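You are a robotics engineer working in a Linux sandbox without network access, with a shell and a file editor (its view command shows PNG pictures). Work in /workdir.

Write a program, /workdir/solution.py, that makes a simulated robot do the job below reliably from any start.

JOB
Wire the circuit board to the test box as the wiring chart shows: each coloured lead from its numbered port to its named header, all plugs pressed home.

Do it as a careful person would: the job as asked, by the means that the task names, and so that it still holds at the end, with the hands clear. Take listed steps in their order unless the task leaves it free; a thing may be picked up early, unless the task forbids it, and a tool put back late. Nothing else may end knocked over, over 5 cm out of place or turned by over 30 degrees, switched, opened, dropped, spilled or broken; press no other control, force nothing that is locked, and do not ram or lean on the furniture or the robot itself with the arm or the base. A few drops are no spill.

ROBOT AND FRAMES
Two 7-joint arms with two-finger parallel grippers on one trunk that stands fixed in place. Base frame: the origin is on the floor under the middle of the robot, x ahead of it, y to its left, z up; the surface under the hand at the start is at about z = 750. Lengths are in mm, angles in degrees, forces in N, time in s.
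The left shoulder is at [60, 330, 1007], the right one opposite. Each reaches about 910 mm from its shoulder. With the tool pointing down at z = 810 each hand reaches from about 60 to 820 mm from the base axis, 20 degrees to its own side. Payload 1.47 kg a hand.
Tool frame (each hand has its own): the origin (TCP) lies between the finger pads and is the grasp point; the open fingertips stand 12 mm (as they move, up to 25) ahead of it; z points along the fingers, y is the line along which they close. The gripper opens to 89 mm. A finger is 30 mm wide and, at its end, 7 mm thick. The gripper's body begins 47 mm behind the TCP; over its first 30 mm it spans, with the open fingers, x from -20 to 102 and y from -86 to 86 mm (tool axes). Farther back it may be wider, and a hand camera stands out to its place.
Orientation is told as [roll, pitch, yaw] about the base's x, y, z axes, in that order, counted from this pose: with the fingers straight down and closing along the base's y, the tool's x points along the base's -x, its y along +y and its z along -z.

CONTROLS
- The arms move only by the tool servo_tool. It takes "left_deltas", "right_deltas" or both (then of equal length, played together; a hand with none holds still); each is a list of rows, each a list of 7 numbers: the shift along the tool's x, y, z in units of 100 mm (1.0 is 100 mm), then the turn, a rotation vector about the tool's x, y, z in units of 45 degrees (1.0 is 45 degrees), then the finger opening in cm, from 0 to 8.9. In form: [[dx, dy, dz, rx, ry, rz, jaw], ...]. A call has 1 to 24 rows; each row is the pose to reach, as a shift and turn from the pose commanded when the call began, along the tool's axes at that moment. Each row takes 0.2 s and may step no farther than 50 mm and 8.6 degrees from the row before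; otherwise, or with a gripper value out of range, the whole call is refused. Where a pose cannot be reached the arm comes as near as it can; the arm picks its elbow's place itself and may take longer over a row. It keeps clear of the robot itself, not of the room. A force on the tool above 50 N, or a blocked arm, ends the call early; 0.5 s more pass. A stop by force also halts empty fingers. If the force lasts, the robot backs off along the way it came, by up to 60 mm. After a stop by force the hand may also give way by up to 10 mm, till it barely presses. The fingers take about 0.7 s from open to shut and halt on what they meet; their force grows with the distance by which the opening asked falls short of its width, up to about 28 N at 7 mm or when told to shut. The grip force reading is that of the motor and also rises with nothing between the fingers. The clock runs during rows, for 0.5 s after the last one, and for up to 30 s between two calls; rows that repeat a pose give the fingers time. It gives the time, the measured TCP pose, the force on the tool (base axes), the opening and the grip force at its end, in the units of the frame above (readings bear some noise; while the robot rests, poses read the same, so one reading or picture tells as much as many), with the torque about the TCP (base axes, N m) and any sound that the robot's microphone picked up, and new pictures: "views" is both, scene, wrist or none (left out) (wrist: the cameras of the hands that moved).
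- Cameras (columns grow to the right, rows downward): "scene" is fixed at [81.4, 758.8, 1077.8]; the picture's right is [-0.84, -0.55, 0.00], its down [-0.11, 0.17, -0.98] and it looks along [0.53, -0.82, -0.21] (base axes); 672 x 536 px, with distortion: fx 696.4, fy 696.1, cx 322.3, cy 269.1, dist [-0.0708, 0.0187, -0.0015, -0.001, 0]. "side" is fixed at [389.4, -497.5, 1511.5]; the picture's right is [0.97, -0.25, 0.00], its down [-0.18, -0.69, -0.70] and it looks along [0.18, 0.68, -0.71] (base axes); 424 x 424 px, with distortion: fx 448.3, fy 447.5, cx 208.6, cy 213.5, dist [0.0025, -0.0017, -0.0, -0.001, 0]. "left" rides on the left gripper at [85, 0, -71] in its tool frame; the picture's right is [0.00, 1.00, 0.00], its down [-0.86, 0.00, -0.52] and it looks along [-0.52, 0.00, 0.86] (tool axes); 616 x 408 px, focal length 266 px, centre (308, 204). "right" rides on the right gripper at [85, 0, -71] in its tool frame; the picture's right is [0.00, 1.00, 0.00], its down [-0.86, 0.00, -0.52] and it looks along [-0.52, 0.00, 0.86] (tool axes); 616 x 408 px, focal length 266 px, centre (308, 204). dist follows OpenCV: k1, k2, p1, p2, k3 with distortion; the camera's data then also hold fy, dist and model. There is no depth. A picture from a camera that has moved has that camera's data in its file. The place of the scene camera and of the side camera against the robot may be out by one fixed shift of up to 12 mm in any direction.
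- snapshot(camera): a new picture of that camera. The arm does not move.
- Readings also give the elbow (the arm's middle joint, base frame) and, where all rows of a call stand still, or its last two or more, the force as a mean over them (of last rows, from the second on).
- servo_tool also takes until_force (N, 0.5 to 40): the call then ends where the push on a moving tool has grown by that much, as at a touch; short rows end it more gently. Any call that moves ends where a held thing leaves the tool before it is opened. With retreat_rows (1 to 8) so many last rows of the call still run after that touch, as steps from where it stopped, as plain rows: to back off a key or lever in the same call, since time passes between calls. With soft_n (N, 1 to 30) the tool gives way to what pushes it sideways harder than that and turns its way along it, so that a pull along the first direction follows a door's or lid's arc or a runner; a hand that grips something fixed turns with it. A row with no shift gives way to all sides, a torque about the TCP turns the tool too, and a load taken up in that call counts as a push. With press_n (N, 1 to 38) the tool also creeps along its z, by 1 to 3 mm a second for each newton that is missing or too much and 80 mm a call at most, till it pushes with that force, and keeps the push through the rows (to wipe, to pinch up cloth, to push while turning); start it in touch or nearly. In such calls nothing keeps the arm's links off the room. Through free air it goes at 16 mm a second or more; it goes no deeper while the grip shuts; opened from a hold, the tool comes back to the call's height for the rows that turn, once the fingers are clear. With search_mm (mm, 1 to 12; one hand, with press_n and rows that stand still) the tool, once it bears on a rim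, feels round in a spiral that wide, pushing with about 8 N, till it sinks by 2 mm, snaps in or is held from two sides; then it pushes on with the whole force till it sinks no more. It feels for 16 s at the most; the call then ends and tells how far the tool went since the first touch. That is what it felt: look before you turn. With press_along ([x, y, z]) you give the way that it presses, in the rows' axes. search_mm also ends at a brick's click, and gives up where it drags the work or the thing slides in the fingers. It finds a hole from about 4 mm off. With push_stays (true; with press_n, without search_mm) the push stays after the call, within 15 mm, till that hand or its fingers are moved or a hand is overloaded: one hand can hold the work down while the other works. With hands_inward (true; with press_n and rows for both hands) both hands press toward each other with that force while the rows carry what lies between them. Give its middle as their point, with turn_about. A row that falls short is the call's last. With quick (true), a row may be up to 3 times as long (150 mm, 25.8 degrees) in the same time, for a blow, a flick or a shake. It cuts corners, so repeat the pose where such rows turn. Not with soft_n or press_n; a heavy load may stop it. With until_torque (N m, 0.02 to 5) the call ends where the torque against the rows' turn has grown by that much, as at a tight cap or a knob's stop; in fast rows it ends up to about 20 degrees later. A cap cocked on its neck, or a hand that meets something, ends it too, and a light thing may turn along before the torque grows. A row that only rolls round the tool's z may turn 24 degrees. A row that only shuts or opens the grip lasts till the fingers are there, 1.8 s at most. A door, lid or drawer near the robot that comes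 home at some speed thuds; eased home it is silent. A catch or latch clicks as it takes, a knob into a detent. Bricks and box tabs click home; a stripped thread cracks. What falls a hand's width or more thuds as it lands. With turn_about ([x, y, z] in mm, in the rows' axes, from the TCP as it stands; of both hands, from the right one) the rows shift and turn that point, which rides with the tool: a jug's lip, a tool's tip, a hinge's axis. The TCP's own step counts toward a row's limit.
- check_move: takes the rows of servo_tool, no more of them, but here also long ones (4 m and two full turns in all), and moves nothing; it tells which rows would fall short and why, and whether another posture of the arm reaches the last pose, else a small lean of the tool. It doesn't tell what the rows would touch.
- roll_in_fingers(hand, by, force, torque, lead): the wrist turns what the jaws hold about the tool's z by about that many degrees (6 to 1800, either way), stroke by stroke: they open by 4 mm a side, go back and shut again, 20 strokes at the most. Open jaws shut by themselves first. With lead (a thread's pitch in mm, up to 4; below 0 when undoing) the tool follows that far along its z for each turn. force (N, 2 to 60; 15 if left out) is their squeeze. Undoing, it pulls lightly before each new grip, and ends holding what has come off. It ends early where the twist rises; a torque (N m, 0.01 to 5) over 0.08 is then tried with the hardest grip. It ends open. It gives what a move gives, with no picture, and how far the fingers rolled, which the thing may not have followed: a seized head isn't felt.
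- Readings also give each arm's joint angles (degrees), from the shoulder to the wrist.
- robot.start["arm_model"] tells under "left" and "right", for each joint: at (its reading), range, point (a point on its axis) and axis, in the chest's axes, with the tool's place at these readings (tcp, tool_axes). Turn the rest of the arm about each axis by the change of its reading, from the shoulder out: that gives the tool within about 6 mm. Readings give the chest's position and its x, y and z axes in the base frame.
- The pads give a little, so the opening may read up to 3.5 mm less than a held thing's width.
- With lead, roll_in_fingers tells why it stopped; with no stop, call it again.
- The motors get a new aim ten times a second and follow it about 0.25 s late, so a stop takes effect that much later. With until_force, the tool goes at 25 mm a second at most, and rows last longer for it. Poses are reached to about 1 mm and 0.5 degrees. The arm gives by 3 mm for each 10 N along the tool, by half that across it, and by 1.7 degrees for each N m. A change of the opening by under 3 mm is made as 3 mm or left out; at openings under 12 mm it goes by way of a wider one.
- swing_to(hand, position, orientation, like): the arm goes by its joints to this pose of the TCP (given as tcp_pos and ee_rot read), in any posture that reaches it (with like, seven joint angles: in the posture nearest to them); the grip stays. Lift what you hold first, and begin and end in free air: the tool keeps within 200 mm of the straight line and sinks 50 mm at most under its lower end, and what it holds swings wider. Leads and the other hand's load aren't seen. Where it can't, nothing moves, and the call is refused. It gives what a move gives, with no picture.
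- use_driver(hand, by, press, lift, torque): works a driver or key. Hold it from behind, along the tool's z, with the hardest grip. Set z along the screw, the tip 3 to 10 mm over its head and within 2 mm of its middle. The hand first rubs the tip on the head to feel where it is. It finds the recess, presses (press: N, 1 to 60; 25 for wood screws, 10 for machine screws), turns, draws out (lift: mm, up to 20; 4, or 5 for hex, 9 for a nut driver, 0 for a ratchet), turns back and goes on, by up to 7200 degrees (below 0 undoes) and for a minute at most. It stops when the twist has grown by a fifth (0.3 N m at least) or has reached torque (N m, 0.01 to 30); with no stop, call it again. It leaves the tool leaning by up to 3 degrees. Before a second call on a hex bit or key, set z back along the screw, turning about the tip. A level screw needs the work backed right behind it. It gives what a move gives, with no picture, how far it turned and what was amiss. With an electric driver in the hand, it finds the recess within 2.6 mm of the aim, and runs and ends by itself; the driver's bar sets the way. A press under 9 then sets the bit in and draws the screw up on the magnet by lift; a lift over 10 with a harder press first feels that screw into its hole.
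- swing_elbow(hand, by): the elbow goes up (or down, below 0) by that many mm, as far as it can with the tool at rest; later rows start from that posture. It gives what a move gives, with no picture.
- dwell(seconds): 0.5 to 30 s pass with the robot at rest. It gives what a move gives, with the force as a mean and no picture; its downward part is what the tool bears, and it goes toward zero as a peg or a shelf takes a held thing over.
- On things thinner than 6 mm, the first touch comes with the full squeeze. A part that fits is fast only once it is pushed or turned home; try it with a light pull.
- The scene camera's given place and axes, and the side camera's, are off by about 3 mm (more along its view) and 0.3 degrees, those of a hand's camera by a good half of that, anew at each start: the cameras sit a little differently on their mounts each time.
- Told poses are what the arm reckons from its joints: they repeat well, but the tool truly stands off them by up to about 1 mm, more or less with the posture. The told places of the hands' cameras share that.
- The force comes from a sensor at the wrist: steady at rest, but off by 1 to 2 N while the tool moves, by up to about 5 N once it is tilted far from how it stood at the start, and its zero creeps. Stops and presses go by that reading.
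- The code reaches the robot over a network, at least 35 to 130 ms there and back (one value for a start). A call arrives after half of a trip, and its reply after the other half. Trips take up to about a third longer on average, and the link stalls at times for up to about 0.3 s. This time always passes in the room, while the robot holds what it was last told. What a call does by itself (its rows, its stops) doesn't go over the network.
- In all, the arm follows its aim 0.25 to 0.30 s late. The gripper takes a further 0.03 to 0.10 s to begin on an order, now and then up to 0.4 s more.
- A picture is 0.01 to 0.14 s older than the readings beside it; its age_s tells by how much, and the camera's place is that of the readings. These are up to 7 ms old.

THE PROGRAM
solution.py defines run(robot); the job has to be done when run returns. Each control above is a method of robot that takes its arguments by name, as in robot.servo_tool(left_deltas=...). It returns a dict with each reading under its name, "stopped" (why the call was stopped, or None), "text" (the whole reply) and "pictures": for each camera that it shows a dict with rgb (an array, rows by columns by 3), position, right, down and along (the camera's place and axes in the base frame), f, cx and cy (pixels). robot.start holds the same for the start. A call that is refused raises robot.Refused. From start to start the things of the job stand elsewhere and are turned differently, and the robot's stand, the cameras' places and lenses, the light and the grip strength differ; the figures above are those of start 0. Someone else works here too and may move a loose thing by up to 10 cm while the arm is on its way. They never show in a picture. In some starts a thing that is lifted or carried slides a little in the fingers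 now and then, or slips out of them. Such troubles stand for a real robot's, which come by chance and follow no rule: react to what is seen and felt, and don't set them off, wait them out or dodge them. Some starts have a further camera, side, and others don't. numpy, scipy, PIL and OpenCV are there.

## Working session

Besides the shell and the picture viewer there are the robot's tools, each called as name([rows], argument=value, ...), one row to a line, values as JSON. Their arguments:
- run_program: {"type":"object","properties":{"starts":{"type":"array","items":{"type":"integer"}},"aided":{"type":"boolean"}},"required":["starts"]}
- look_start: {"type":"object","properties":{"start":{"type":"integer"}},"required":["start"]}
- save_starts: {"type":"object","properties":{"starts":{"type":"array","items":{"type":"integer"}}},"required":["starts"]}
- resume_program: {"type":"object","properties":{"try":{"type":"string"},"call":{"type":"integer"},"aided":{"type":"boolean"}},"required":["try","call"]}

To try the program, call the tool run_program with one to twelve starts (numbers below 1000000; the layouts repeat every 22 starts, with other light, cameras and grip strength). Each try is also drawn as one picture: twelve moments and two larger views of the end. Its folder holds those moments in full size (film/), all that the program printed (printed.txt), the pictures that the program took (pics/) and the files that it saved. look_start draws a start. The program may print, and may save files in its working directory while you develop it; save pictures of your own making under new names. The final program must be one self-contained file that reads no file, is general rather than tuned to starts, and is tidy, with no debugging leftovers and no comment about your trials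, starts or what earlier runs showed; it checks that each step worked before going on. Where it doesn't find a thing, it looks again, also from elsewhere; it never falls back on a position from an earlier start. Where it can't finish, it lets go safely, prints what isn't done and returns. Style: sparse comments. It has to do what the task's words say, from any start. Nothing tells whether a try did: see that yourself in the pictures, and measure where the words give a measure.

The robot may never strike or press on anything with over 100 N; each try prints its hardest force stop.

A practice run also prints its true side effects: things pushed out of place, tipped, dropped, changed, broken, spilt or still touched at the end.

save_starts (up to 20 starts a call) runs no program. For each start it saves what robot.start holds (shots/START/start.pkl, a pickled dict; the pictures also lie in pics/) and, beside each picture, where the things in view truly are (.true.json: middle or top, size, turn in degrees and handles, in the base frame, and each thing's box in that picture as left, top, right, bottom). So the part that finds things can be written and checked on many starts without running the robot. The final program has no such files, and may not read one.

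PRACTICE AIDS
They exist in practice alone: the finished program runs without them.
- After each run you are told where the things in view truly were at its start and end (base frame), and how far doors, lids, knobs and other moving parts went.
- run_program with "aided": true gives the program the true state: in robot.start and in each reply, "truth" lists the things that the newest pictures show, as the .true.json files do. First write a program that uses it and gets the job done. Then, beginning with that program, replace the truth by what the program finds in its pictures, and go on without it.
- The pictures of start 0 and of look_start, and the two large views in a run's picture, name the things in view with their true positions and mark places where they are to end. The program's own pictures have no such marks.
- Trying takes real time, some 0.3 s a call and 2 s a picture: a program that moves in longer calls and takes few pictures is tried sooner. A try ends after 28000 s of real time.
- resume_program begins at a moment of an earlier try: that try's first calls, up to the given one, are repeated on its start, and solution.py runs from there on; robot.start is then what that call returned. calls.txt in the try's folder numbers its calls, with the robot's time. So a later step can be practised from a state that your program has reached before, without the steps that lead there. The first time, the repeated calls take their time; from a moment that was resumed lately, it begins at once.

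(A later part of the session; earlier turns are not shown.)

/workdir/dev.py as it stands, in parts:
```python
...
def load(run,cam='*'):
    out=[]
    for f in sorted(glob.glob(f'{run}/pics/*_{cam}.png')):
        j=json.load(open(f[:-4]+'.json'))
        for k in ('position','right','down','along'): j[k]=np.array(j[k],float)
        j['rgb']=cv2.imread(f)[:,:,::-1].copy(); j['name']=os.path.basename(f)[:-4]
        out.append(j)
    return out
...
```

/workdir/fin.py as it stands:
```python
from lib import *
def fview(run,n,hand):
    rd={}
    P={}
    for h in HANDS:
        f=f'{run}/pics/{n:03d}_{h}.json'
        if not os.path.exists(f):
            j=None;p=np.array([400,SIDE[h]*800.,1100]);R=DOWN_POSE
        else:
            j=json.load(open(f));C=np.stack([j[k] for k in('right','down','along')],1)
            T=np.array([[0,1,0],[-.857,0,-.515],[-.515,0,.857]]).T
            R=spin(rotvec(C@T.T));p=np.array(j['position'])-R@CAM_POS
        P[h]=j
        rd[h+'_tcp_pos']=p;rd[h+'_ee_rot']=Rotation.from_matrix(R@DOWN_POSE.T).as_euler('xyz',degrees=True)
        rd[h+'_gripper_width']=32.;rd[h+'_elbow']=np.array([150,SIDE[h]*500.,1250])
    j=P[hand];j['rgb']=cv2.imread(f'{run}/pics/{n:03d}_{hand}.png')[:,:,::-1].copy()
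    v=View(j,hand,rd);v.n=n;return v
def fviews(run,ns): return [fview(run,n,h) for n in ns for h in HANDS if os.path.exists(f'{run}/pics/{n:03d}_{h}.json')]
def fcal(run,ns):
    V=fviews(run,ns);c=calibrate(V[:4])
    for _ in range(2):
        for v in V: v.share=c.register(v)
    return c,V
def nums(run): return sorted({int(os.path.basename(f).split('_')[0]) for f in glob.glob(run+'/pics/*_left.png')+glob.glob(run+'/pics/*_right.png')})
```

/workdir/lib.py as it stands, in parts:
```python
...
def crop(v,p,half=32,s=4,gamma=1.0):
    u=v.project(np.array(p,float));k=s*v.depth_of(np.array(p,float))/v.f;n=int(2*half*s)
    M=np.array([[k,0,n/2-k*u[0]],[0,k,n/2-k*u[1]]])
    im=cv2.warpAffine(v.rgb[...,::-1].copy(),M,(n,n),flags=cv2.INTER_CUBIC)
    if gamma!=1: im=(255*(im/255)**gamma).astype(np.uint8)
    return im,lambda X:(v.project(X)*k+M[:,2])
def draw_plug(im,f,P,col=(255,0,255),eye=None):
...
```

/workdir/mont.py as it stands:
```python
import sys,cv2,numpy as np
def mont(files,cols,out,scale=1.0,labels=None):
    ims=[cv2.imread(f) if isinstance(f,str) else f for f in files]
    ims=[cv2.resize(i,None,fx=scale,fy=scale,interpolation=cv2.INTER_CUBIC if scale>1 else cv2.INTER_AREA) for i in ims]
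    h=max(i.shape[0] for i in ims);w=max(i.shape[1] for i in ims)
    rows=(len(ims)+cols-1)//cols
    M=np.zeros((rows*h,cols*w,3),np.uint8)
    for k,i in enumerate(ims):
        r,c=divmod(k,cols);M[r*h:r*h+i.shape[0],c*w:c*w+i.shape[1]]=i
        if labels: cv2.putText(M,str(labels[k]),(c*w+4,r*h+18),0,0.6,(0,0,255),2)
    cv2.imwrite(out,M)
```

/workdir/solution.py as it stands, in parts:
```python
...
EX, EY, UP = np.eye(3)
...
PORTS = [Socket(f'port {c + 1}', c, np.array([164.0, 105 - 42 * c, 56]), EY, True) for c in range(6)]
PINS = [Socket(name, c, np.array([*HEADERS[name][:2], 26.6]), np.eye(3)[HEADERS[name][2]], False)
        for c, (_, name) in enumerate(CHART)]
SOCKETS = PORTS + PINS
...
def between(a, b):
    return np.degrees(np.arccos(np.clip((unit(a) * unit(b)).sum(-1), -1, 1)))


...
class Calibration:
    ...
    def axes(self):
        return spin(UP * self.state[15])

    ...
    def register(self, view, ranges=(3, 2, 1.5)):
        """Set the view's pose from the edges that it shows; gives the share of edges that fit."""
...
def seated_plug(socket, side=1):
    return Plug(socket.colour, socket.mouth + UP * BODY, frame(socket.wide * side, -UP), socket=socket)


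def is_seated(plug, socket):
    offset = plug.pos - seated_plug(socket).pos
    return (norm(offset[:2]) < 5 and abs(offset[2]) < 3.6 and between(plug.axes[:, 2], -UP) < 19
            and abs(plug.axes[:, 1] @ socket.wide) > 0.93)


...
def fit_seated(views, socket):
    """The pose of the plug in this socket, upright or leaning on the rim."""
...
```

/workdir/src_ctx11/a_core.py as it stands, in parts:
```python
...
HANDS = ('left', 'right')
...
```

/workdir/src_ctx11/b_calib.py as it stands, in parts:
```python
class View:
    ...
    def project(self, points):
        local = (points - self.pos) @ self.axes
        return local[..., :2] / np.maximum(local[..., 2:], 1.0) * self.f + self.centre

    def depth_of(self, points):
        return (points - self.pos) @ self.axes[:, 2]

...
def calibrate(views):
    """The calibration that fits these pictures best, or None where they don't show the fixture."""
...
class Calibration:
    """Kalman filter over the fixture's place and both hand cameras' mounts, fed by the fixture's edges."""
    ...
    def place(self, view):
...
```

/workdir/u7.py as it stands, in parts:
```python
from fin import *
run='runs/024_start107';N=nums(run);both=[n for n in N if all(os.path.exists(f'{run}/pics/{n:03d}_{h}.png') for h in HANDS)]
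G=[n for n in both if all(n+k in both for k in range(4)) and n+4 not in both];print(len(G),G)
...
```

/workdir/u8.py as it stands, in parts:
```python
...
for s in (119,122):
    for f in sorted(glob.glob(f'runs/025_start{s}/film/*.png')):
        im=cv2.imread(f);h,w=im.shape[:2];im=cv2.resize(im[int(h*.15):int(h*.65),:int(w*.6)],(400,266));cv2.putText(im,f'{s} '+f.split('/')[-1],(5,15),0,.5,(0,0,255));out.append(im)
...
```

View /workdir/v/a.png

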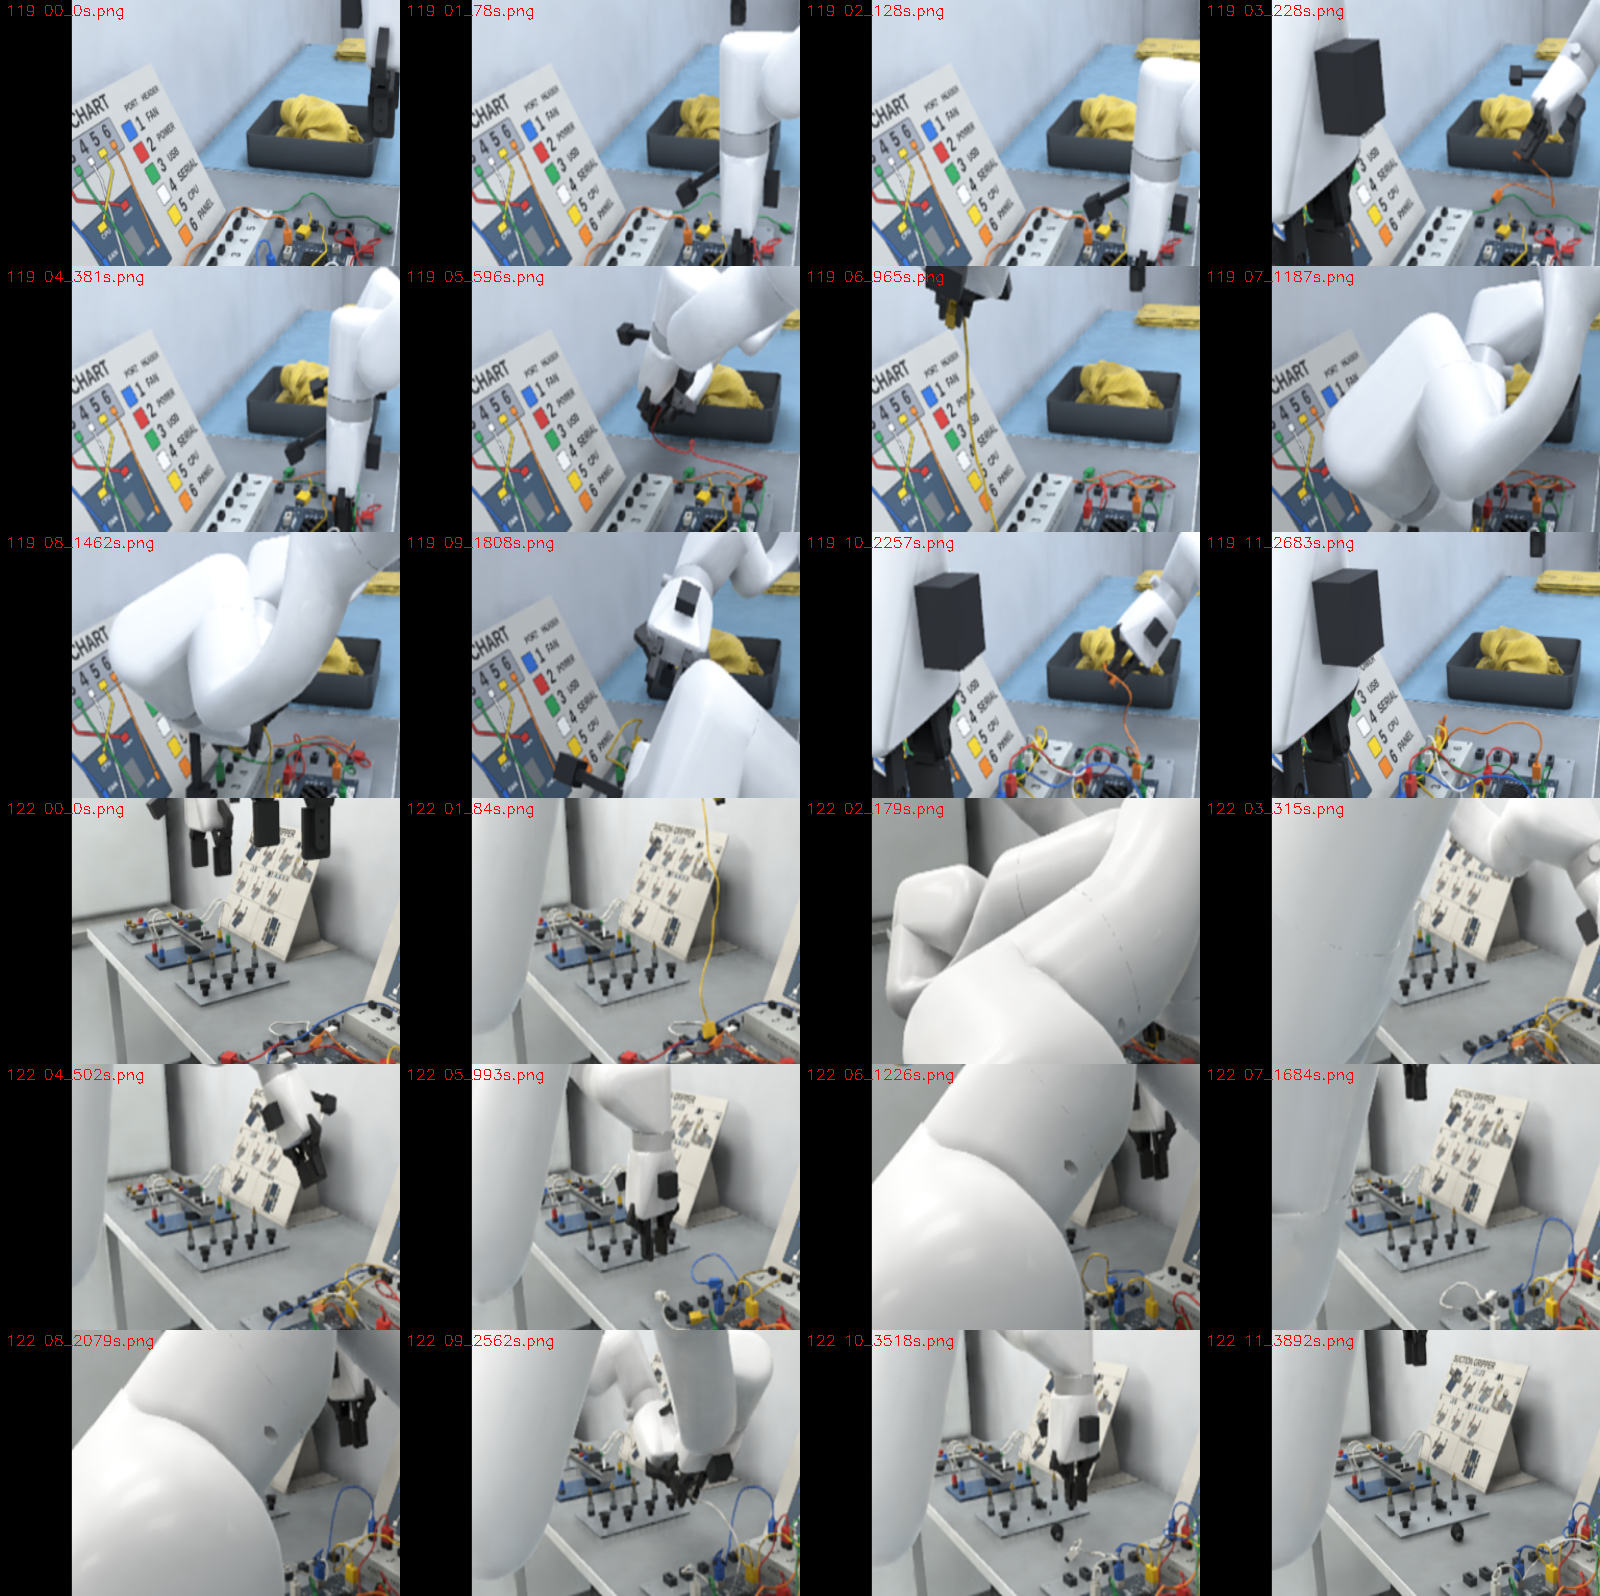

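```bash
cd /workdir && export OMP_NUM_THREADS=1 OPENBLAS_NUM_THREADS=1 && for b in 016 018 020 022 010 019 021 023; do echo $b $(for r in runs/${b}_*; do tail -1 $r/log.txt | sed 's/.*t=\([0-9]*\) r=\([0-9]*\) c=\([0-9]*\).*/\1:\2:\3/'; done); done; grep -o "^\[[0-9]* t=[0-9]* r=[0-9]* c=[0-9]*" runs/023_start99/log.txt | awk 'NR%100==0' | tr '\n' ' '; cat > u9.py <<'E'
from fin import *
s=int(sys.argv[1]);run=f'runs/025_start{s}';N=nums(run)
both=[n for n in N if all(os.path.exists(f'{run}/pics/{n:03d}_{h}.png') for h in HANDS)]
G=[n for n in both if all(n+k in both for k in range(4)) and n+4 not in both]
c,V=fcal(run,range(G[1],G[1]+4));pickle.dump(c.state,open(f'v/c{s}.pkl','wb'));print(c.state[12:]);out=[]
T=np.array([30,470,20.])
for n in N:
    if not os.path.exists(f'{run}/pics/{n:03d}_left.json'): continue
    v=fview(run,n,'left');c.place(v);uv=v.project(T)
    if v.depth_of(T)>50 and 10<uv[0]<606 and 10<uv[1]<340:
        im,f=crop(v,T,100,0.8);cv2.putText(im,str(n),(3,14),0,.5,(0,0,255),2);out.append(im)
print(len(out));k=max(1,len(out)//70+1);mont(out[::k],10,f'v/{s}.png')
E
python u9.py 119 & python u9.py 122; wait; python -c "
import cv2,numpy as np
a,b=cv2.imread('/workdir/v/119.png'),cv2.imread('/workdir/v/122.png');cv2.imwrite('/workdir/v/a.png',np.vstack([a,b]))"
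```

```text
016 766:788:46
018 1138:34:6
020 361:5:1
022 269:5:1
010 447:978:48 400:742:50 471:1083:51 431:956:50 367:832:51 358:727:46
019 3480:6405:427 3019:5736:328 2692:4896:399 2105:4407:218 2349:4547:247 3507:5999:402 1816:3563:202 2106:4136:253 2547:5001:266 1974:3886:187 1982:4158:215 2557:5044:274
021 2813:4677:377 2780:4791:353 2609:4145:309 4299:7547:556 2125:3790:257 3840:6304:477 2166:3803:276 1882:2986:235 2309:3837:280 3323:6489:404 2810:5238:345 2651:4694:318
023 2862:5966:359 2230:4219:303 2594:5022:393 3744:7950:498 2682:5422:374 3102:5857:511 2101:4016:331 5668:9293:932 3122:5620:459 1869:3519:255 2403:5156:367 2039:4212:268
[120 t=355 r=589 c=47 [238 t=693 r=1301 c=76 [316 t=972 r=2047 c=111 [396 t=1236 r=2581 c=160 [485 t=1493 r=3141 c=199 [572 t=1770 r=3709 c=237 [666 t=2009 r=4178 c=261 [564.27  19.75 749.96  -0.  ]
14
[564.05  19.98 750.13   0.  ]
10
```

View /workdir/v/a.png

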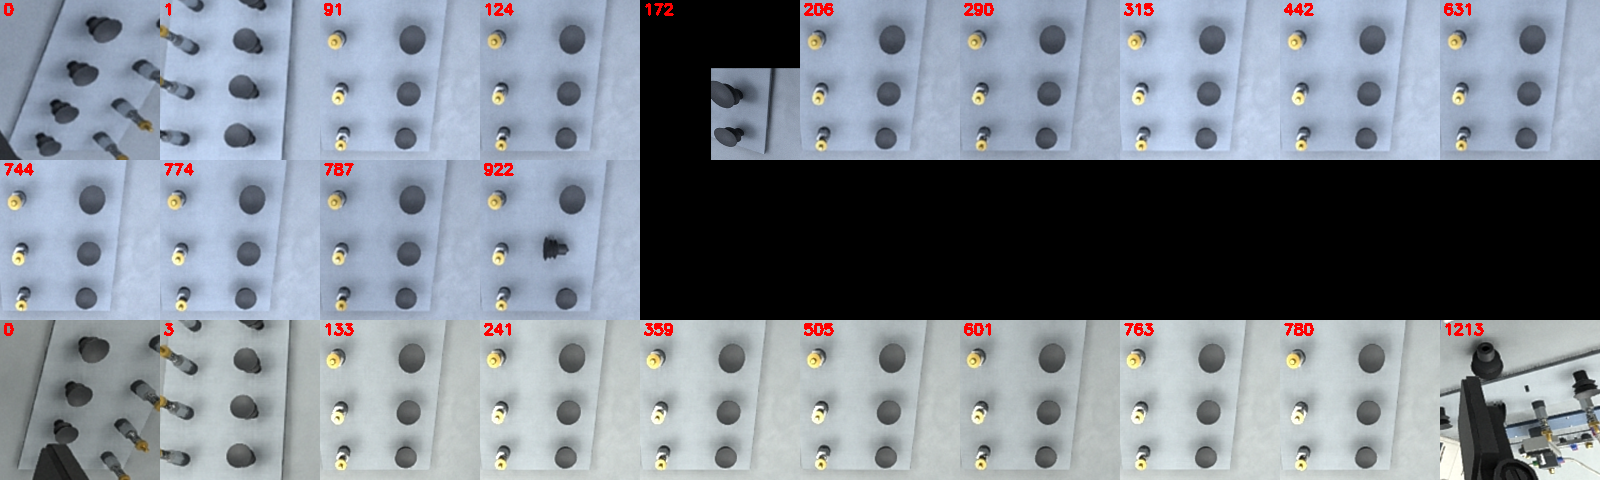

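```bash
cd /workdir && export OMP_NUM_THREADS=1 OPENBLAS_NUM_THREADS=1 && cat > u10.py <<'E'
from fin import *
np.set_printoptions(precision=1,suppress=True)
for s,lo,hi in((119,780,930),(122,860,1230)):
    run=f'runs/025_start{s}';c=Calibration();c.state=pickle.load(open(f'v/c{s}.pkl','rb'));out=[]
    for n in nums(run):
        if not lo<=n<=hi or not os.path.exists(f'{run}/pics/{n:03d}_left.json'): continue
        v=fview(run,n,'left');c.place(v);p,R=v.tool
        survey=abs(v.pos[2]-290)<25 and p[1]<280
        if survey and not(v.pos[1]>215): continue
        print(s,n,'S' if survey else ' ',p.round(),'z',R[:,2].round(2).tolist(),'cam',v.pos.round())
        im=cv2.resize(v.rgb[...,::-1],(308,204));cv2.putText(im,f'{s} {n}',(3,14),0,.5,(0,0,255),2)
        if survey or p[1]>200: out.append(im)
    mont(out,5,f'v/{s}.png')
a,b=cv2.imread('/workdir/v/119.png'),cv2.imread('/workdir/v/122.png');cv2.imwrite('/workdir/v/a.png',np.vstack([a,b]))
E
python u10.py; grep -v "servo_tool$" runs/025_start119/calls.txt | tail -12; sed -n 1,12p runs/025_start119/printed.txt; sed -n 75,93p src/c_rig.py; sed -n 126,241p src/c_rig.py
```

```text
119 785 S [-67. 212. 205.] z [0.41, -0.35, -0.84] cam [-20. 250. 299.]
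119 787   [ 21. 503. 316.] z [-0.0, -0.0, -1.0] cam [107. 503. 388.]
119 795   [  64. -141.  200.] z [0.2, -0.47, -0.86] cam [111. -51. 246.]
119 814   [ 97. -19. 190.] z [0.26, -0.95, -0.15] cam [111.  71. 125.]
119 825   [111.  34. 157.] z [0.29, -0.81, -0.51] cam [170. 122. 194.]
119 879   [112.  34. 160.] z [0.29, -0.82, -0.5] cam [171. 122. 195.]
119 880   [-32. -70. 189.] z [0.86, -0.15, -0.49] cam [-79.  25. 225.]
119 895 S [ 81. 205. 208.] z [0.2, -0.4, -0.89] cam [150. 241. 288.]
119 897 S [ 81. 205. 209.] z [0.2, -0.4, -0.89] cam [150. 241. 290.]
119 899 S [ 87. 195. 208.] z [0.19, -0.37, -0.91] cam [157. 228. 289.]
119 901 S [ 87. 194. 209.] z [0.19, -0.37, -0.91] cam [157. 227. 289.]
119 907   [ 95. 117. 144.] z [0.0, 0.0, -1.0] cam [ 84.  32. 216.]
119 911   [ 94. 118.  69.] z [-0.0, 0.0, -1.0] cam [ 84.  34. 142.]
119 920 S [-67. 213. 205.] z [0.42, -0.34, -0.84] cam [-20. 252. 299.]
119 922   [ 22. 502. 317.] z [-0.0, 0.0, -1.0] cam [107. 502. 389.]
119 930   [  51. -171.  211.] z [-0.0, -0.76, -0.65] cam [  52. -171.  323.]
122 867 S [-66. 214. 206.] z [0.42, -0.34, -0.84] cam [-19. 249. 297.]
122 871   [ 24. 223.  98.] z [0.0, 0.08, -1.0] cam [ 58. 141. 161.]
122 880   [ 51. 182. 149.] z [-0.0, -0.82, -0.57] cam [ 53. 286. 119.]
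122 890   [116. 119. 158.] z [0.3, -0.81, -0.5] cam [175. 203. 194.]
122 898 S [ 83. 205. 210.] z [0.2, -0.4, -0.89] cam [151. 238. 288.]
122 902   [-73. 263.  97.] z [-0.06, 0.01, -1.0] cam [ 11. 236. 160.]
122 908   [ -0. 175. 144.] z [-0.0, -0.82, -0.57] cam [ -2. 183. 252.]
122 920   [  3. 182. 245.] z [-0.02, -0.71, -0.71] cam [ 18. 172. 352.]
122 936 S [-65. 214. 205.] z [0.42, -0.34, -0.84] cam [-17. 249. 296.]
122 941   [ 31. 220. 103.] z [-0.0, -0.0, -1.0] cam [ 55. 140. 172.]
122 944   [ 31. 221.  31.] z [0.0, 0.0, -1.0] cam [ 55. 141.  99.]
122 953 S [ 82. 206. 209.] z [0.2, -0.4, -0.9] cam [151. 238. 287.]
122 955   [-39. 245.  96.] z [0.05, 0.03, -1.0] cam [ 41. 246. 169.]
122 963   [ 11.  74. 139.] z [-0.56, -0.75, -0.34] cam [ 43.  95. 241.]
122 973   [  4.  79. 242.] z [-0.01, -0.7, -0.71] cam [ 19.  69. 349.]
122 994   [  1.  71. 139.] z [-0.0, -0.87, -0.49] cam [ -2.  89. 246.]
122 1020 S [-66. 213. 205.] z [0.42, -0.34, -0.84] cam [-18. 247. 296.]
122 1033 S [-68. 215. 206.] z [0.41, -0.34, -0.84] cam [-20. 249. 297.]
122 1045 S [-65. 214. 206.] z [0.41, -0.34, -0.84] cam [-17. 249. 297.]
122 1058 S [-66. 215. 205.] z [0.42, -0.34, -0.84] cam [-18. 249. 296.]
122 1063   [ 61. 203. 104.] z [0.0, -0.0, -1.0] cam [138. 237. 173.]
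122 1068 S [ 82. 206. 208.] z [0.2, -0.4, -0.89] cam [150. 239. 286.]
122 1074 S [-65. 214. 205.] z [0.42, -0.34, -0.84] cam [-17. 249. 296.]
122 1080 S [ 82. 207. 210.] z [0.21, -0.4, -0.89] cam [150. 240. 288.]
122 1084   [ 68. 251. 100.] z [0.0, 0.0, -1.0] cam [ 58. 168. 168.]
122 1087   [ 69. 252.  51.] z [-0.0, 0.01, -1.0] cam [ 59. 168. 119.]
122 1092 S [-66. 214. 205.] z [0.42, -0.34, -0.84] cam [-18. 249. 296.]
122 1094   [ 92. 270.  95.] z [-0.01, 0.0, -1.0] cam [170. 303. 163.]
122 1107   [ 43. 177. 141.] z [0.56, -0.76, -0.33] cam [ 25. 274.  96.]
122 1114   [ 44. 174. 141.] z [0.56, -0.76, -0.32] cam [ 26. 271.  95.]
122 1125   [ -5. 195. 131.] z [-0.3, -0.81, -0.5] cam [ 94. 221. 167.]
122 1142   [ -5. 195. 131.] z [-0.3, -0.81, -0.5] cam [ 94. 221. 167.]
122 1143   [-106.  196.  130.] z [0.29, -0.82, -0.5] cam [-47. 279. 165.]
122 1174 S [ 83. 206. 209.] z [0.2, -0.4, -0.9] cam [151. 239. 287.]
122 1178   [ 85. 229.  95.] z [0.28, -0.46, -0.84] cam [102. 200. 199.]
122 1194 S [-66. 213. 206.] z [0.42, -0.34, -0.84] cam [-18. 247. 297.]
122 1198   [ 95. 211. 109.] z [-0.01, -0.0, -1.0] cam [150. 146. 177.]
122 1201   [ 95. 212.  37.] z [0.0, 0.0, -1.0] cam [149. 147. 105.]
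122 1209 S [ 83. 206. 209.] z [0.21, -0.4, -0.89] cam [151. 240. 287.]
122 1213   [ 33. 215. 100.] z [0.16, 0.47, -0.87] cam [-18. 122. 119.]
122 1221   [149. 107. 115.] z [0.34, -0.01, -0.94] cam [205. 106. 208.]
709 2180.7 s swing_to
830 2475.0 s swing_elbow
831 2475.1 s snapshot
832 2475.3 s snapshot
834 2478.0 s swing_elbow
835 2478.2 s snapshot
836 2478.4 s snapshot
838 2483.2 s swing_elbow
839 2489.4 s swing_to
840 2493.2 s swing_to
890 2656.4 s swing_to
896 2677.2 s swing_to
All six leads are wired and pressed home.
        return np.radians(self.reading[hand + '_joint angles'])

    def heard(self, *sounds):
        lines = [line for line in self.reading['text'].splitlines() if line.startswith('heard')]
        return any(sound in line for line in lines for sound in sounds)

    def natural(self, hand, p, R):
        """Joint angles for base-frame poses with the elbow up, and how far they miss."""
        arm, R = self.arms[hand], np.reshape(R, (-1, 3, 3))
        wrist = np.reshape(p, (-1, 3)) - R[:, :, 2] * 200 - arm.points[0]
        seed = np.tile(np.radians([0, 25, 0, 100, 0, 55, 0]), (len(R), 1))
        seed[:, 0] = np.arctan2(wrist[:, 1], wrist[:, 0]) * arm.joints[0, 2]
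        tool = arm.forward(seed)[1]
        twist = np.einsum('hi,hij->hj', (swing(R[:, :, 2], tool[:, :, 2]) @ R)[:, :, 0], tool)
        seed[:, 6] = np.arctan2(twist[:, 1], twist[:, 0]) * np.sign(arm.joints[6] @ arm.tool[:, 2])
        q, miss = arm.solve(seed, p, R)
        q[:, 6] = wrap(q[:, 6])
        return q, miss


    def in_turn(self, paths):
        """The same paths, one of them put off for as long as it takes to keep the arms apart."""
        paths = {hand: [self.pose(hand)] + path for hand, path in paths.items()}
        left, right = (self.spheres(hand, paths[hand]) for hand in HANDS)
        radii = np.r_[HAND_SPHERES[:, 3], [60] * 5]
        gaps = (norm(left[:, None, :, None] - right[:, None]) - radii - radii[:, None]).min((2, 3))
        wanted = min(30, gaps[0, 0], gaps[-1, -1]) - 3

        def rating(wait):
            rows = np.arange(sum(gaps.shape))
            gap = gaps[np.clip(rows - max(wait, 0), 0, len(left) - 1), np.clip(rows + min(wait, 0), 0, len(right) - 1)]
            return max(wanted - gap.min(), 0), abs(wait)

        wait = min(range(-len(left), len(right) + 1), key=rating)
        if wait or rating(wait)[0]: log('in turn', wait, rating(0)[0], rating(wait)[0])  # dev
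        return {hand: path[:1] * max(wait * SIDE[hand], 0) + path[1:] for hand, path in paths.items()}

    def is_twisted(self, hand):
        """Whether an arm that reaches well forward has wound its shoulder or wrist round."""
        q = np.degrees(self.angles(hand))
        return q[1] < 0 or q[5] < 0 or q[2] > 40 or np.abs(q[[0, 2, 4]]).max() > 100

    def raise_elbow(self, hand):
        """Bring an elbow that has sunk towards the bench back up."""
        height = self.reading[hand + '_elbow'][2]
        if height < TABLE_Z + 380:
            sag = self.arms[hand].forward(self.natural(hand, *told_pose(self.reading, hand))[0])[2][0, 3, 2] - height
            if sag > 60:
                with contextlib.suppress(self.robot.Refused):
                    self.reading = self.robot.swing_elbow(hand=hand, by=float(sag))
                log('ELBOW', hand, sag, self.reading[hand + '_elbow'][2] - height, self.reading['stopped'])  # dev

    def swing_to(self, hand, pose, like=None):
        """Go to this pose by the joints, into the posture nearest to like or else the arm's plain one."""
        p, R = self.calibration.to_base(*pose)
        like = self.natural(hand, p, R)[0][0] if like is None else like
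        angles = Rotation.from_matrix(R @ DOWN_POSE).as_euler('xyz', degrees=True)
        with contextlib.suppress(self.robot.Refused):
            self.reading = self.robot.swing_to(hand=hand, position=p.tolist(), orientation=angles.tolist(),
                                               like=np.degrees(like).tolist())

    def unlock(self, hand):
        """Bend an elbow that has passed its straight position; tells whether it had."""
        like = self.angles(hand)
        if like[3] > 0.2:
            return False
        like[3] = 1.0
        self.swing_to(hand, self.within_reach(hand, self.pose(hand), 615), like)
        log('UNLOCK', hand, np.degrees(self.angles(hand)))  # dev
        return True

    def route(self, hand, stops, step=45.0, degrees=8.0):
        """Rows through the stops, rolling the way that the last joint allows."""
        p0, R0 = self.pose(hand)
        arm, q, path = self.arms[hand], self.angles(hand), []
        for p1, R1 in stops:
            lean = rotvec(swing(R0[:, 2], R1[:, 2]))
            short = rotvec((spin(lean) @ R0).T @ R1)[2]
            for roll in (short, short - math.copysign(2 * np.pi, short)):
                count = math.ceil(max(norm(p1 - p0) / step, np.degrees(np.hypot(norm(lean), roll)) / degrees, 1))
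                leg = [(p0 + (p1 - p0) * t, spin(lean * t) @ R0 @ spin(UP * roll * t))
                       for t in np.linspace(0, 1, count + 1)[1:]]
                end = q
                for pose in leg[::-4][::-1]:
                    end = arm.solve(end, *self.calibration.to_base(*pose), rounds=4)[0][0]
                if abs(end[6]) < np.pi + 0.1:
                    break
            path += leg
            p0, R0, q = p1, R1, end
        return path

    def rows(self, hand, path):
        p0, R0 = self.pose(hand)
        return [[*map(float, np.r_[(p - p0) @ R0 / 100, np.degrees(rotvec(R0.T @ R)) / 45]),
                 float(min(self.jaw[hand], 89) / 10)] for p, R in path]

    def play(self, paths, hold=0, look=False, **options):
        """Run the hands' paths together; gives why the arms stopped early, or None."""
        count = max(map(len, paths.values())) + hold
        paths = {hand: path + path[-1:] * (count - len(path)) for hand, path in paths.items()}
        for first in range(0, count, 24):
            deltas = {hand + '_deltas': self.rows(hand, path[first:first + 24]) for hand, path in paths.items()}
            if look and first + 24 >= count:
                options['views'] = 'wrist'
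            self.reading = self.robot.servo_tool(**deltas, **options)
            stopped = self.reading['stopped']
            if any([self.unlock(hand) for hand in paths]) or stopped:
                return stopped or 'fell short'
            if first + 24 < count and any(norm(self.pose(hand)[0] - path[first + 23][0]) > 4
                                          for hand, path in paths.items()):
                return 'fell short'
        return None

    def move(self, hand, *stops, jaw=None, step=45.0, degrees=8.0, **options):
        if jaw is not None:
            self.jaw[hand] = jaw
        return self.play({hand: self.route(hand, stops or [self.pose(hand)], step, degrees)}, **options)

    def bear(self, hand, R, force):
        """Shift the yielding arm's aim so that the force on the tool comes near the given one."""
        p = self.pose(hand)[0]
        stiff = unit(self.calibration.to_fixture(self.arms[hand].points[0])[0] - p)
        excess = self.force(hand) - force
        step = 0.68 * excess - 0.42 * stiff * (stiff @ excess)
        return self.move(hand, (p + step / max(1, norm(step) / 14), R), step=5, hold=1,
                         until_force=float(min(norm(excess) + 10, 40)))

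    def view(self, hand):
        if hand not in self.reading['pictures']:
            return View(self.robot.snapshot(camera=hand)['pictures'][hand], hand, self.reading)
        return View(self.reading['pictures'][hand], hand, self.reading)


def camera_at(position, R):
    return np.array(position, float) - R @ CAM_POS, R
```

View /workdir/v/a.png

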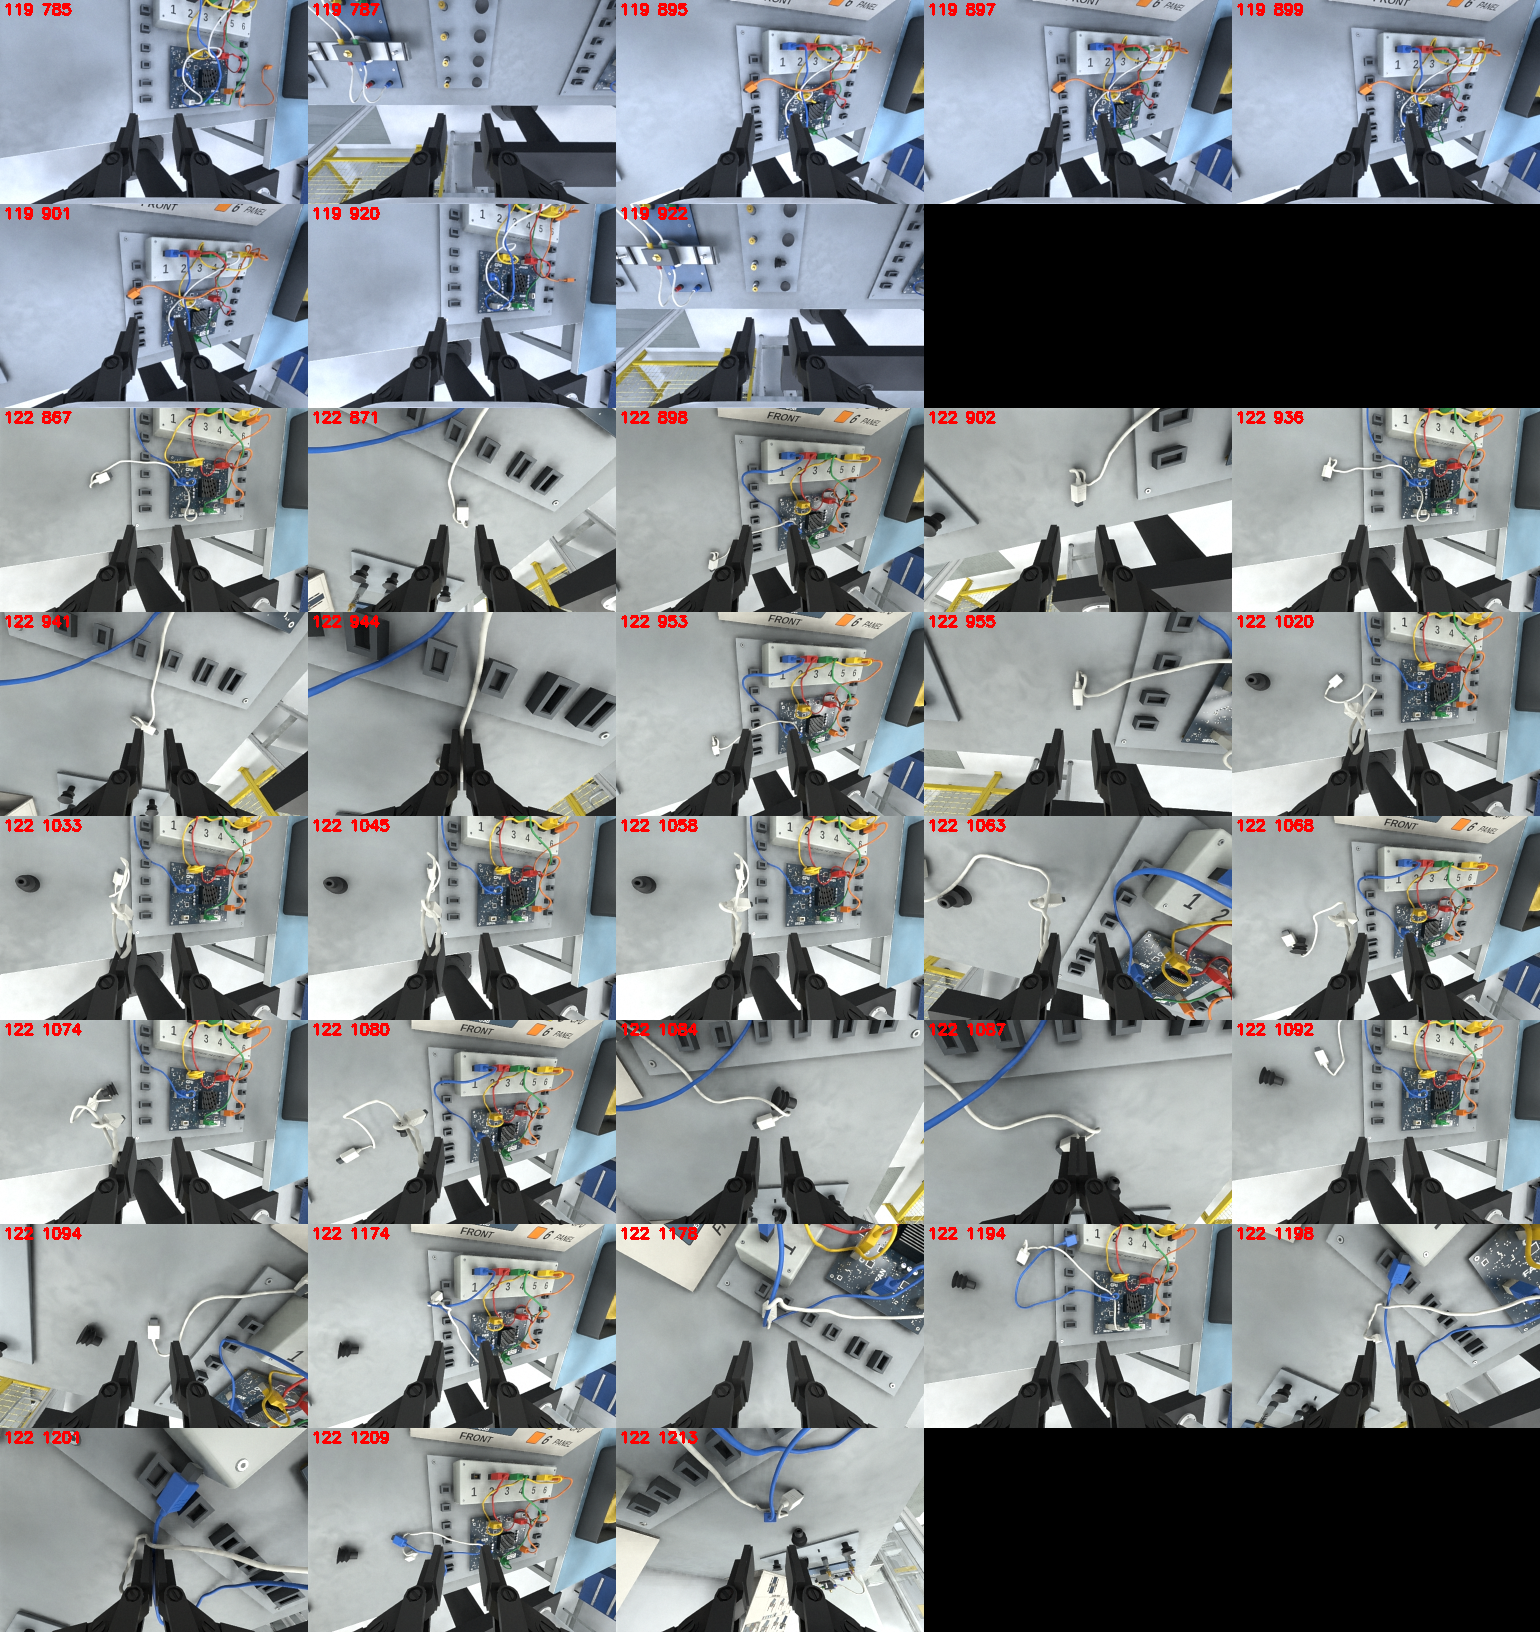

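```bash
cd /workdir && export OMP_NUM_THREADS=1 OPENBLAS_NUM_THREADS=1 && cmp solution.py runs/025_start116/solution.py && echo same; cat > u11.py <<'E'
from fin import *
for s in map(int,sys.argv[1:]):
    run=f'runs/025_start{s}';N=nums(run)
    both=[n for n in N if all(os.path.exists(f'{run}/pics/{n:03d}_{h}.png') for h in HANDS)]
    G=[n for n in both if n>8 and all(n+k in both for k in range(3)) and n+3 not in both]
    W=lambda n:[k for k in range(n-1,n+3) if k in N]
    c,V=fcal(run,W(G[-1]));out=[];msg=[]
    for S in (PINS[5],PORTS[5]):
        q=fit_seated(V,S);P=seated_plug(S);msg.append(f'{S.name} {(q.pos-P.pos).round(1)} lean {between(q.axes[:,2],-UP):.0f} fit {q.fit:.2f}')
        ok=[v for v in V if (v.project(P.pos)>15).all() and (v.project(P.pos)<[600,330]).all()]
        for v in sorted(ok,key=lambda v:-between(v.pos-P.pos,UP))[:2]:
            im,f=crop(v,P.pos-UP*4,22,4,.8);draw_plug(im,f,P,eye=v.pos);cv2.putText(im,f'{s} {S.name}',(3,14),0,.45,(0,0,255),1);out.append(im)
    mont(out+[out[0]*0]*(4-len(out)),4,f'v/o{s}.png')
    was=set();popped=[]
    for n in G:
        V=fviews(run,W(n))
        for v in V: v.share=c.register(v)
        for S in SOCKETS:
            q=fit_seated(V,S)
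            if q.fit>0.6 and is_seated(q,S): was.add(S)
            elif S in was and q.fit<-0.25: was.discard(S);popped.append(S.name)
    print(s,*msg,'| surveys',len(G),'came out:',popped,flush=True)
E
timeout 560 python u11.py 116 117 118 119 120 > u11a.txt 2>&1 &
timeout 560 python u11.py 121 122 123 124 125 > u11b.txt 2>&1; wait; cat u11a.txt u11b.txt; python -c "
import cv2,glob
from mont import mont
mont([cv2.imread(f) for f in sorted(glob.glob('v/o1*.png'))],2,'v/a.png')"
```

```text
same
116 PANEL [-0.8  0.3  0.4] lean 4 fit 0.91 port 6 [-0.1  0.3 -0.3] lean 2 fit 0.89 | surveys 24 came out: []
117 PANEL [ 0.  0. -0.] lean 2 fit 0.80 port 6 [ 0.6  0.2 -0.4] lean 3 fit 0.76 | surveys 46 came out: ['CPU']
118 PANEL [-0.4 -0.3 -0. ] lean 3 fit 0.90 port 6 [ 0.6 -0.3 -1. ] lean 2 fit 0.88 | surveys 29 came out: ['USB']
Traceback (most recent call last):
  File "/workdir/u11.py", line 7, in <module>
    c,V=fcal(run,W(G[-1]));out=[];msg=[]
        ~~~~^^^^^^^^^^^^^^
  File "/workdir/fin.py", line 22, in fcal
    for v in V: v.share=c.register(v)
                        ^^^^^^^^^^
AttributeError: 'NoneType' object has no attribute 'register'
```

View /workdir/v/a.png

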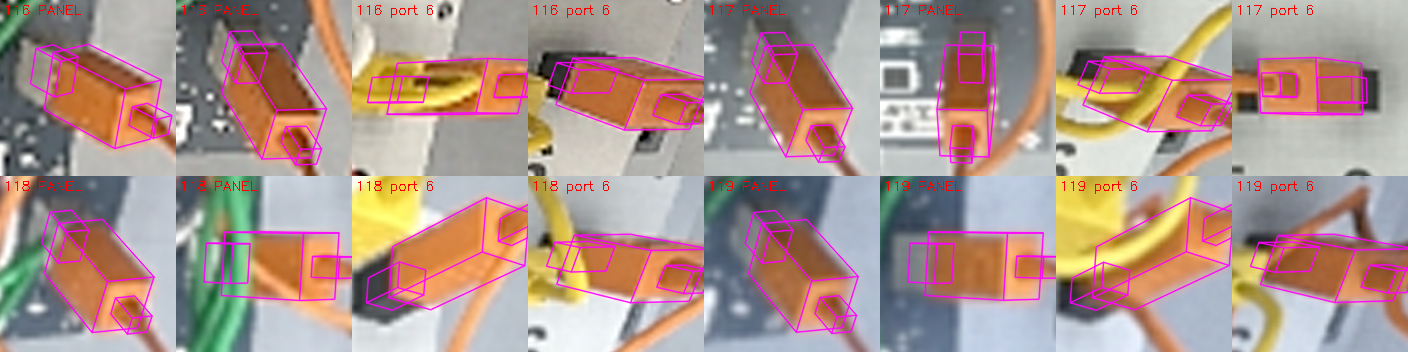

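```bash
cd /workdir && export OMP_NUM_THREADS=1 OPENBLAS_NUM_THREADS=1 && rm v/o1*.png; cat > u12.py <<'E'
from fin import *
for s in map(int,sys.argv[1:]):
    run=f'runs/025_start{s}';N=nums(run)[-4:];V=fviews(run,N)
    c=calibrate(V[:4]) or calibrate(V[-4:]) or calibrate(fviews(run,nums(run)[-8:-6]))
    for _ in range(2):
        for v in V: v.share=c.register(v)
    out=[];msg=[]
    for S in (PINS[5],PORTS[5]):
        q=fit_seated(V,S);P=seated_plug(S);msg.append(f'{S.name} {(q.pos-P.pos).round(1)} lean {between(q.axes[:,2],-UP):.0f} fit {q.fit:.2f}')
        ok=[v for v in V if (v.project(P.pos)>15).all() and (v.project(P.pos)<[600,330]).all()]
        for v in sorted(ok,key=lambda v:-between(v.pos-P.pos,UP))[:2]:
            im,f=crop(v,P.pos-UP*4,22,4,.8);draw_plug(im,f,P,eye=v.pos);cv2.putText(im,f'{s} {S.name}',(3,14),0,.45,(0,0,255),1);out.append(im)
    mont(out+[out[0]*0]*(4-len(out)),4,f'v/o{s}.png');print(s,N,*msg,flush=True)
E
timeout 200 python u12.py 119 120 121 122 > u12a.txt 2>&1 &
timeout 200 python u12.py 123 124 125 > u12b.txt 2>&1; wait; cat u12a.txt u12b.txt; python -c "
import cv2,glob
from mont import mont
mont([cv2.imread(f) for f in sorted(glob.glob('v/o1*.png'))],2,'v/a.png')"
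```

```text
119 [959, 960, 961, 962] PANEL [-0.5 -0.3 -0.2] lean 2 fit 0.89 port 6 [ 0.4 -0.2 -1.2] lean 2 fit 0.89
120 [1283, 1284, 1285, 1286] PANEL [-0.  -0.1 -0. ] lean 2 fit 0.86 port 6 [-0.  -0.1 -0.7] lean 6 fit 0.78
121 [805, 806, 807, 808] PANEL [ 0.1 -0.2  0.8] lean 2 fit 0.88 port 6 [ 0.  -0.5 -0.8] lean 4 fit 0.79
122 [1359, 1360, 1361, 1362] PANEL [-0.3 -0.3 -0.1] lean 2 fit 0.91 port 6 [ 0.1  0.1 -0.9] lean 2 fit 0.88
123 [790, 792, 793, 794] PANEL [-0.3  0.4  0.7] lean 3 fit 0.84 port 6 [ 0.2  0.  -0.3] lean 2 fit 0.87
124 [930, 931, 932, 933] PANEL [-0.1  0.8  0.4] lean 4 fit 0.89 port 6 [ 0.1 -0.2  0. ] lean 1 fit 0.87
125 [1484, 1486, 1487, 1488] PANEL [ 0.   0.9 -0.3] lean 3 fit 0.80 port 6 [ 0.1  0.3 -0.9] lean 2 fit 0.81
```

View /workdir/v/a.png

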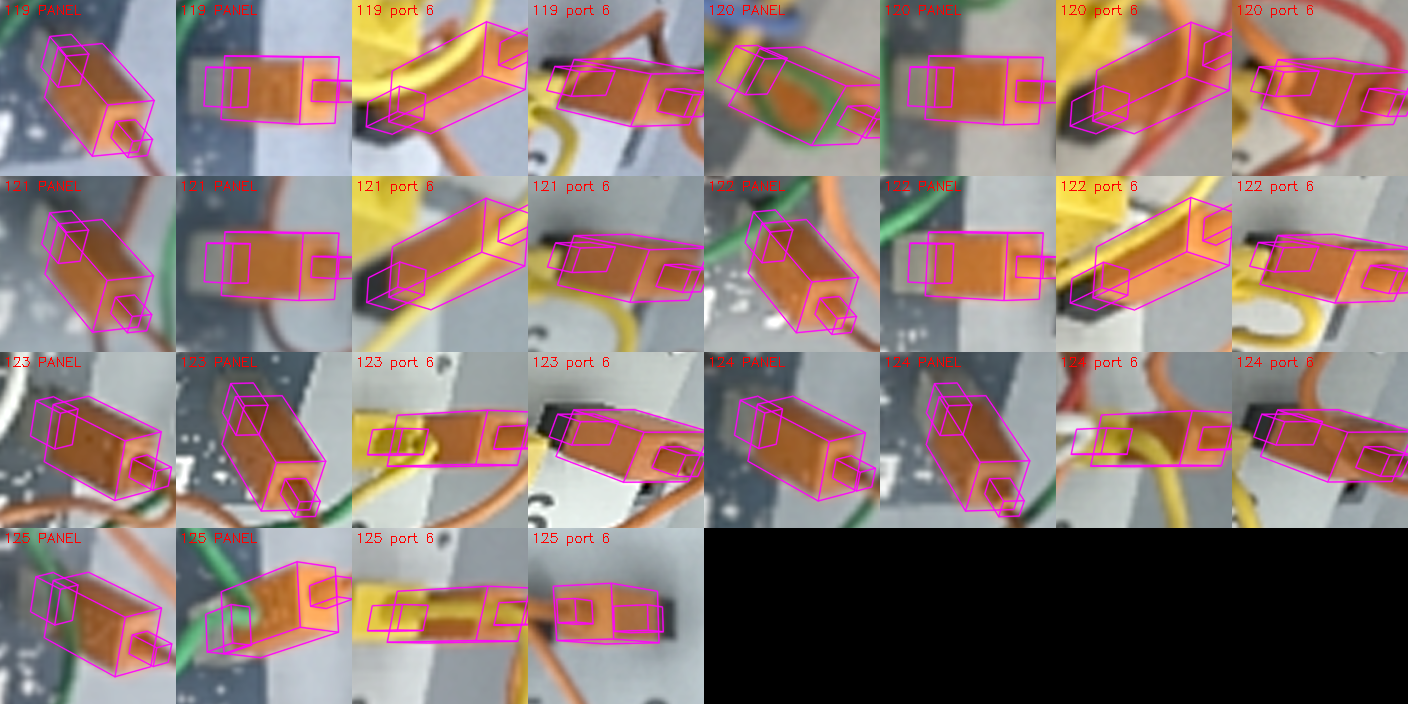

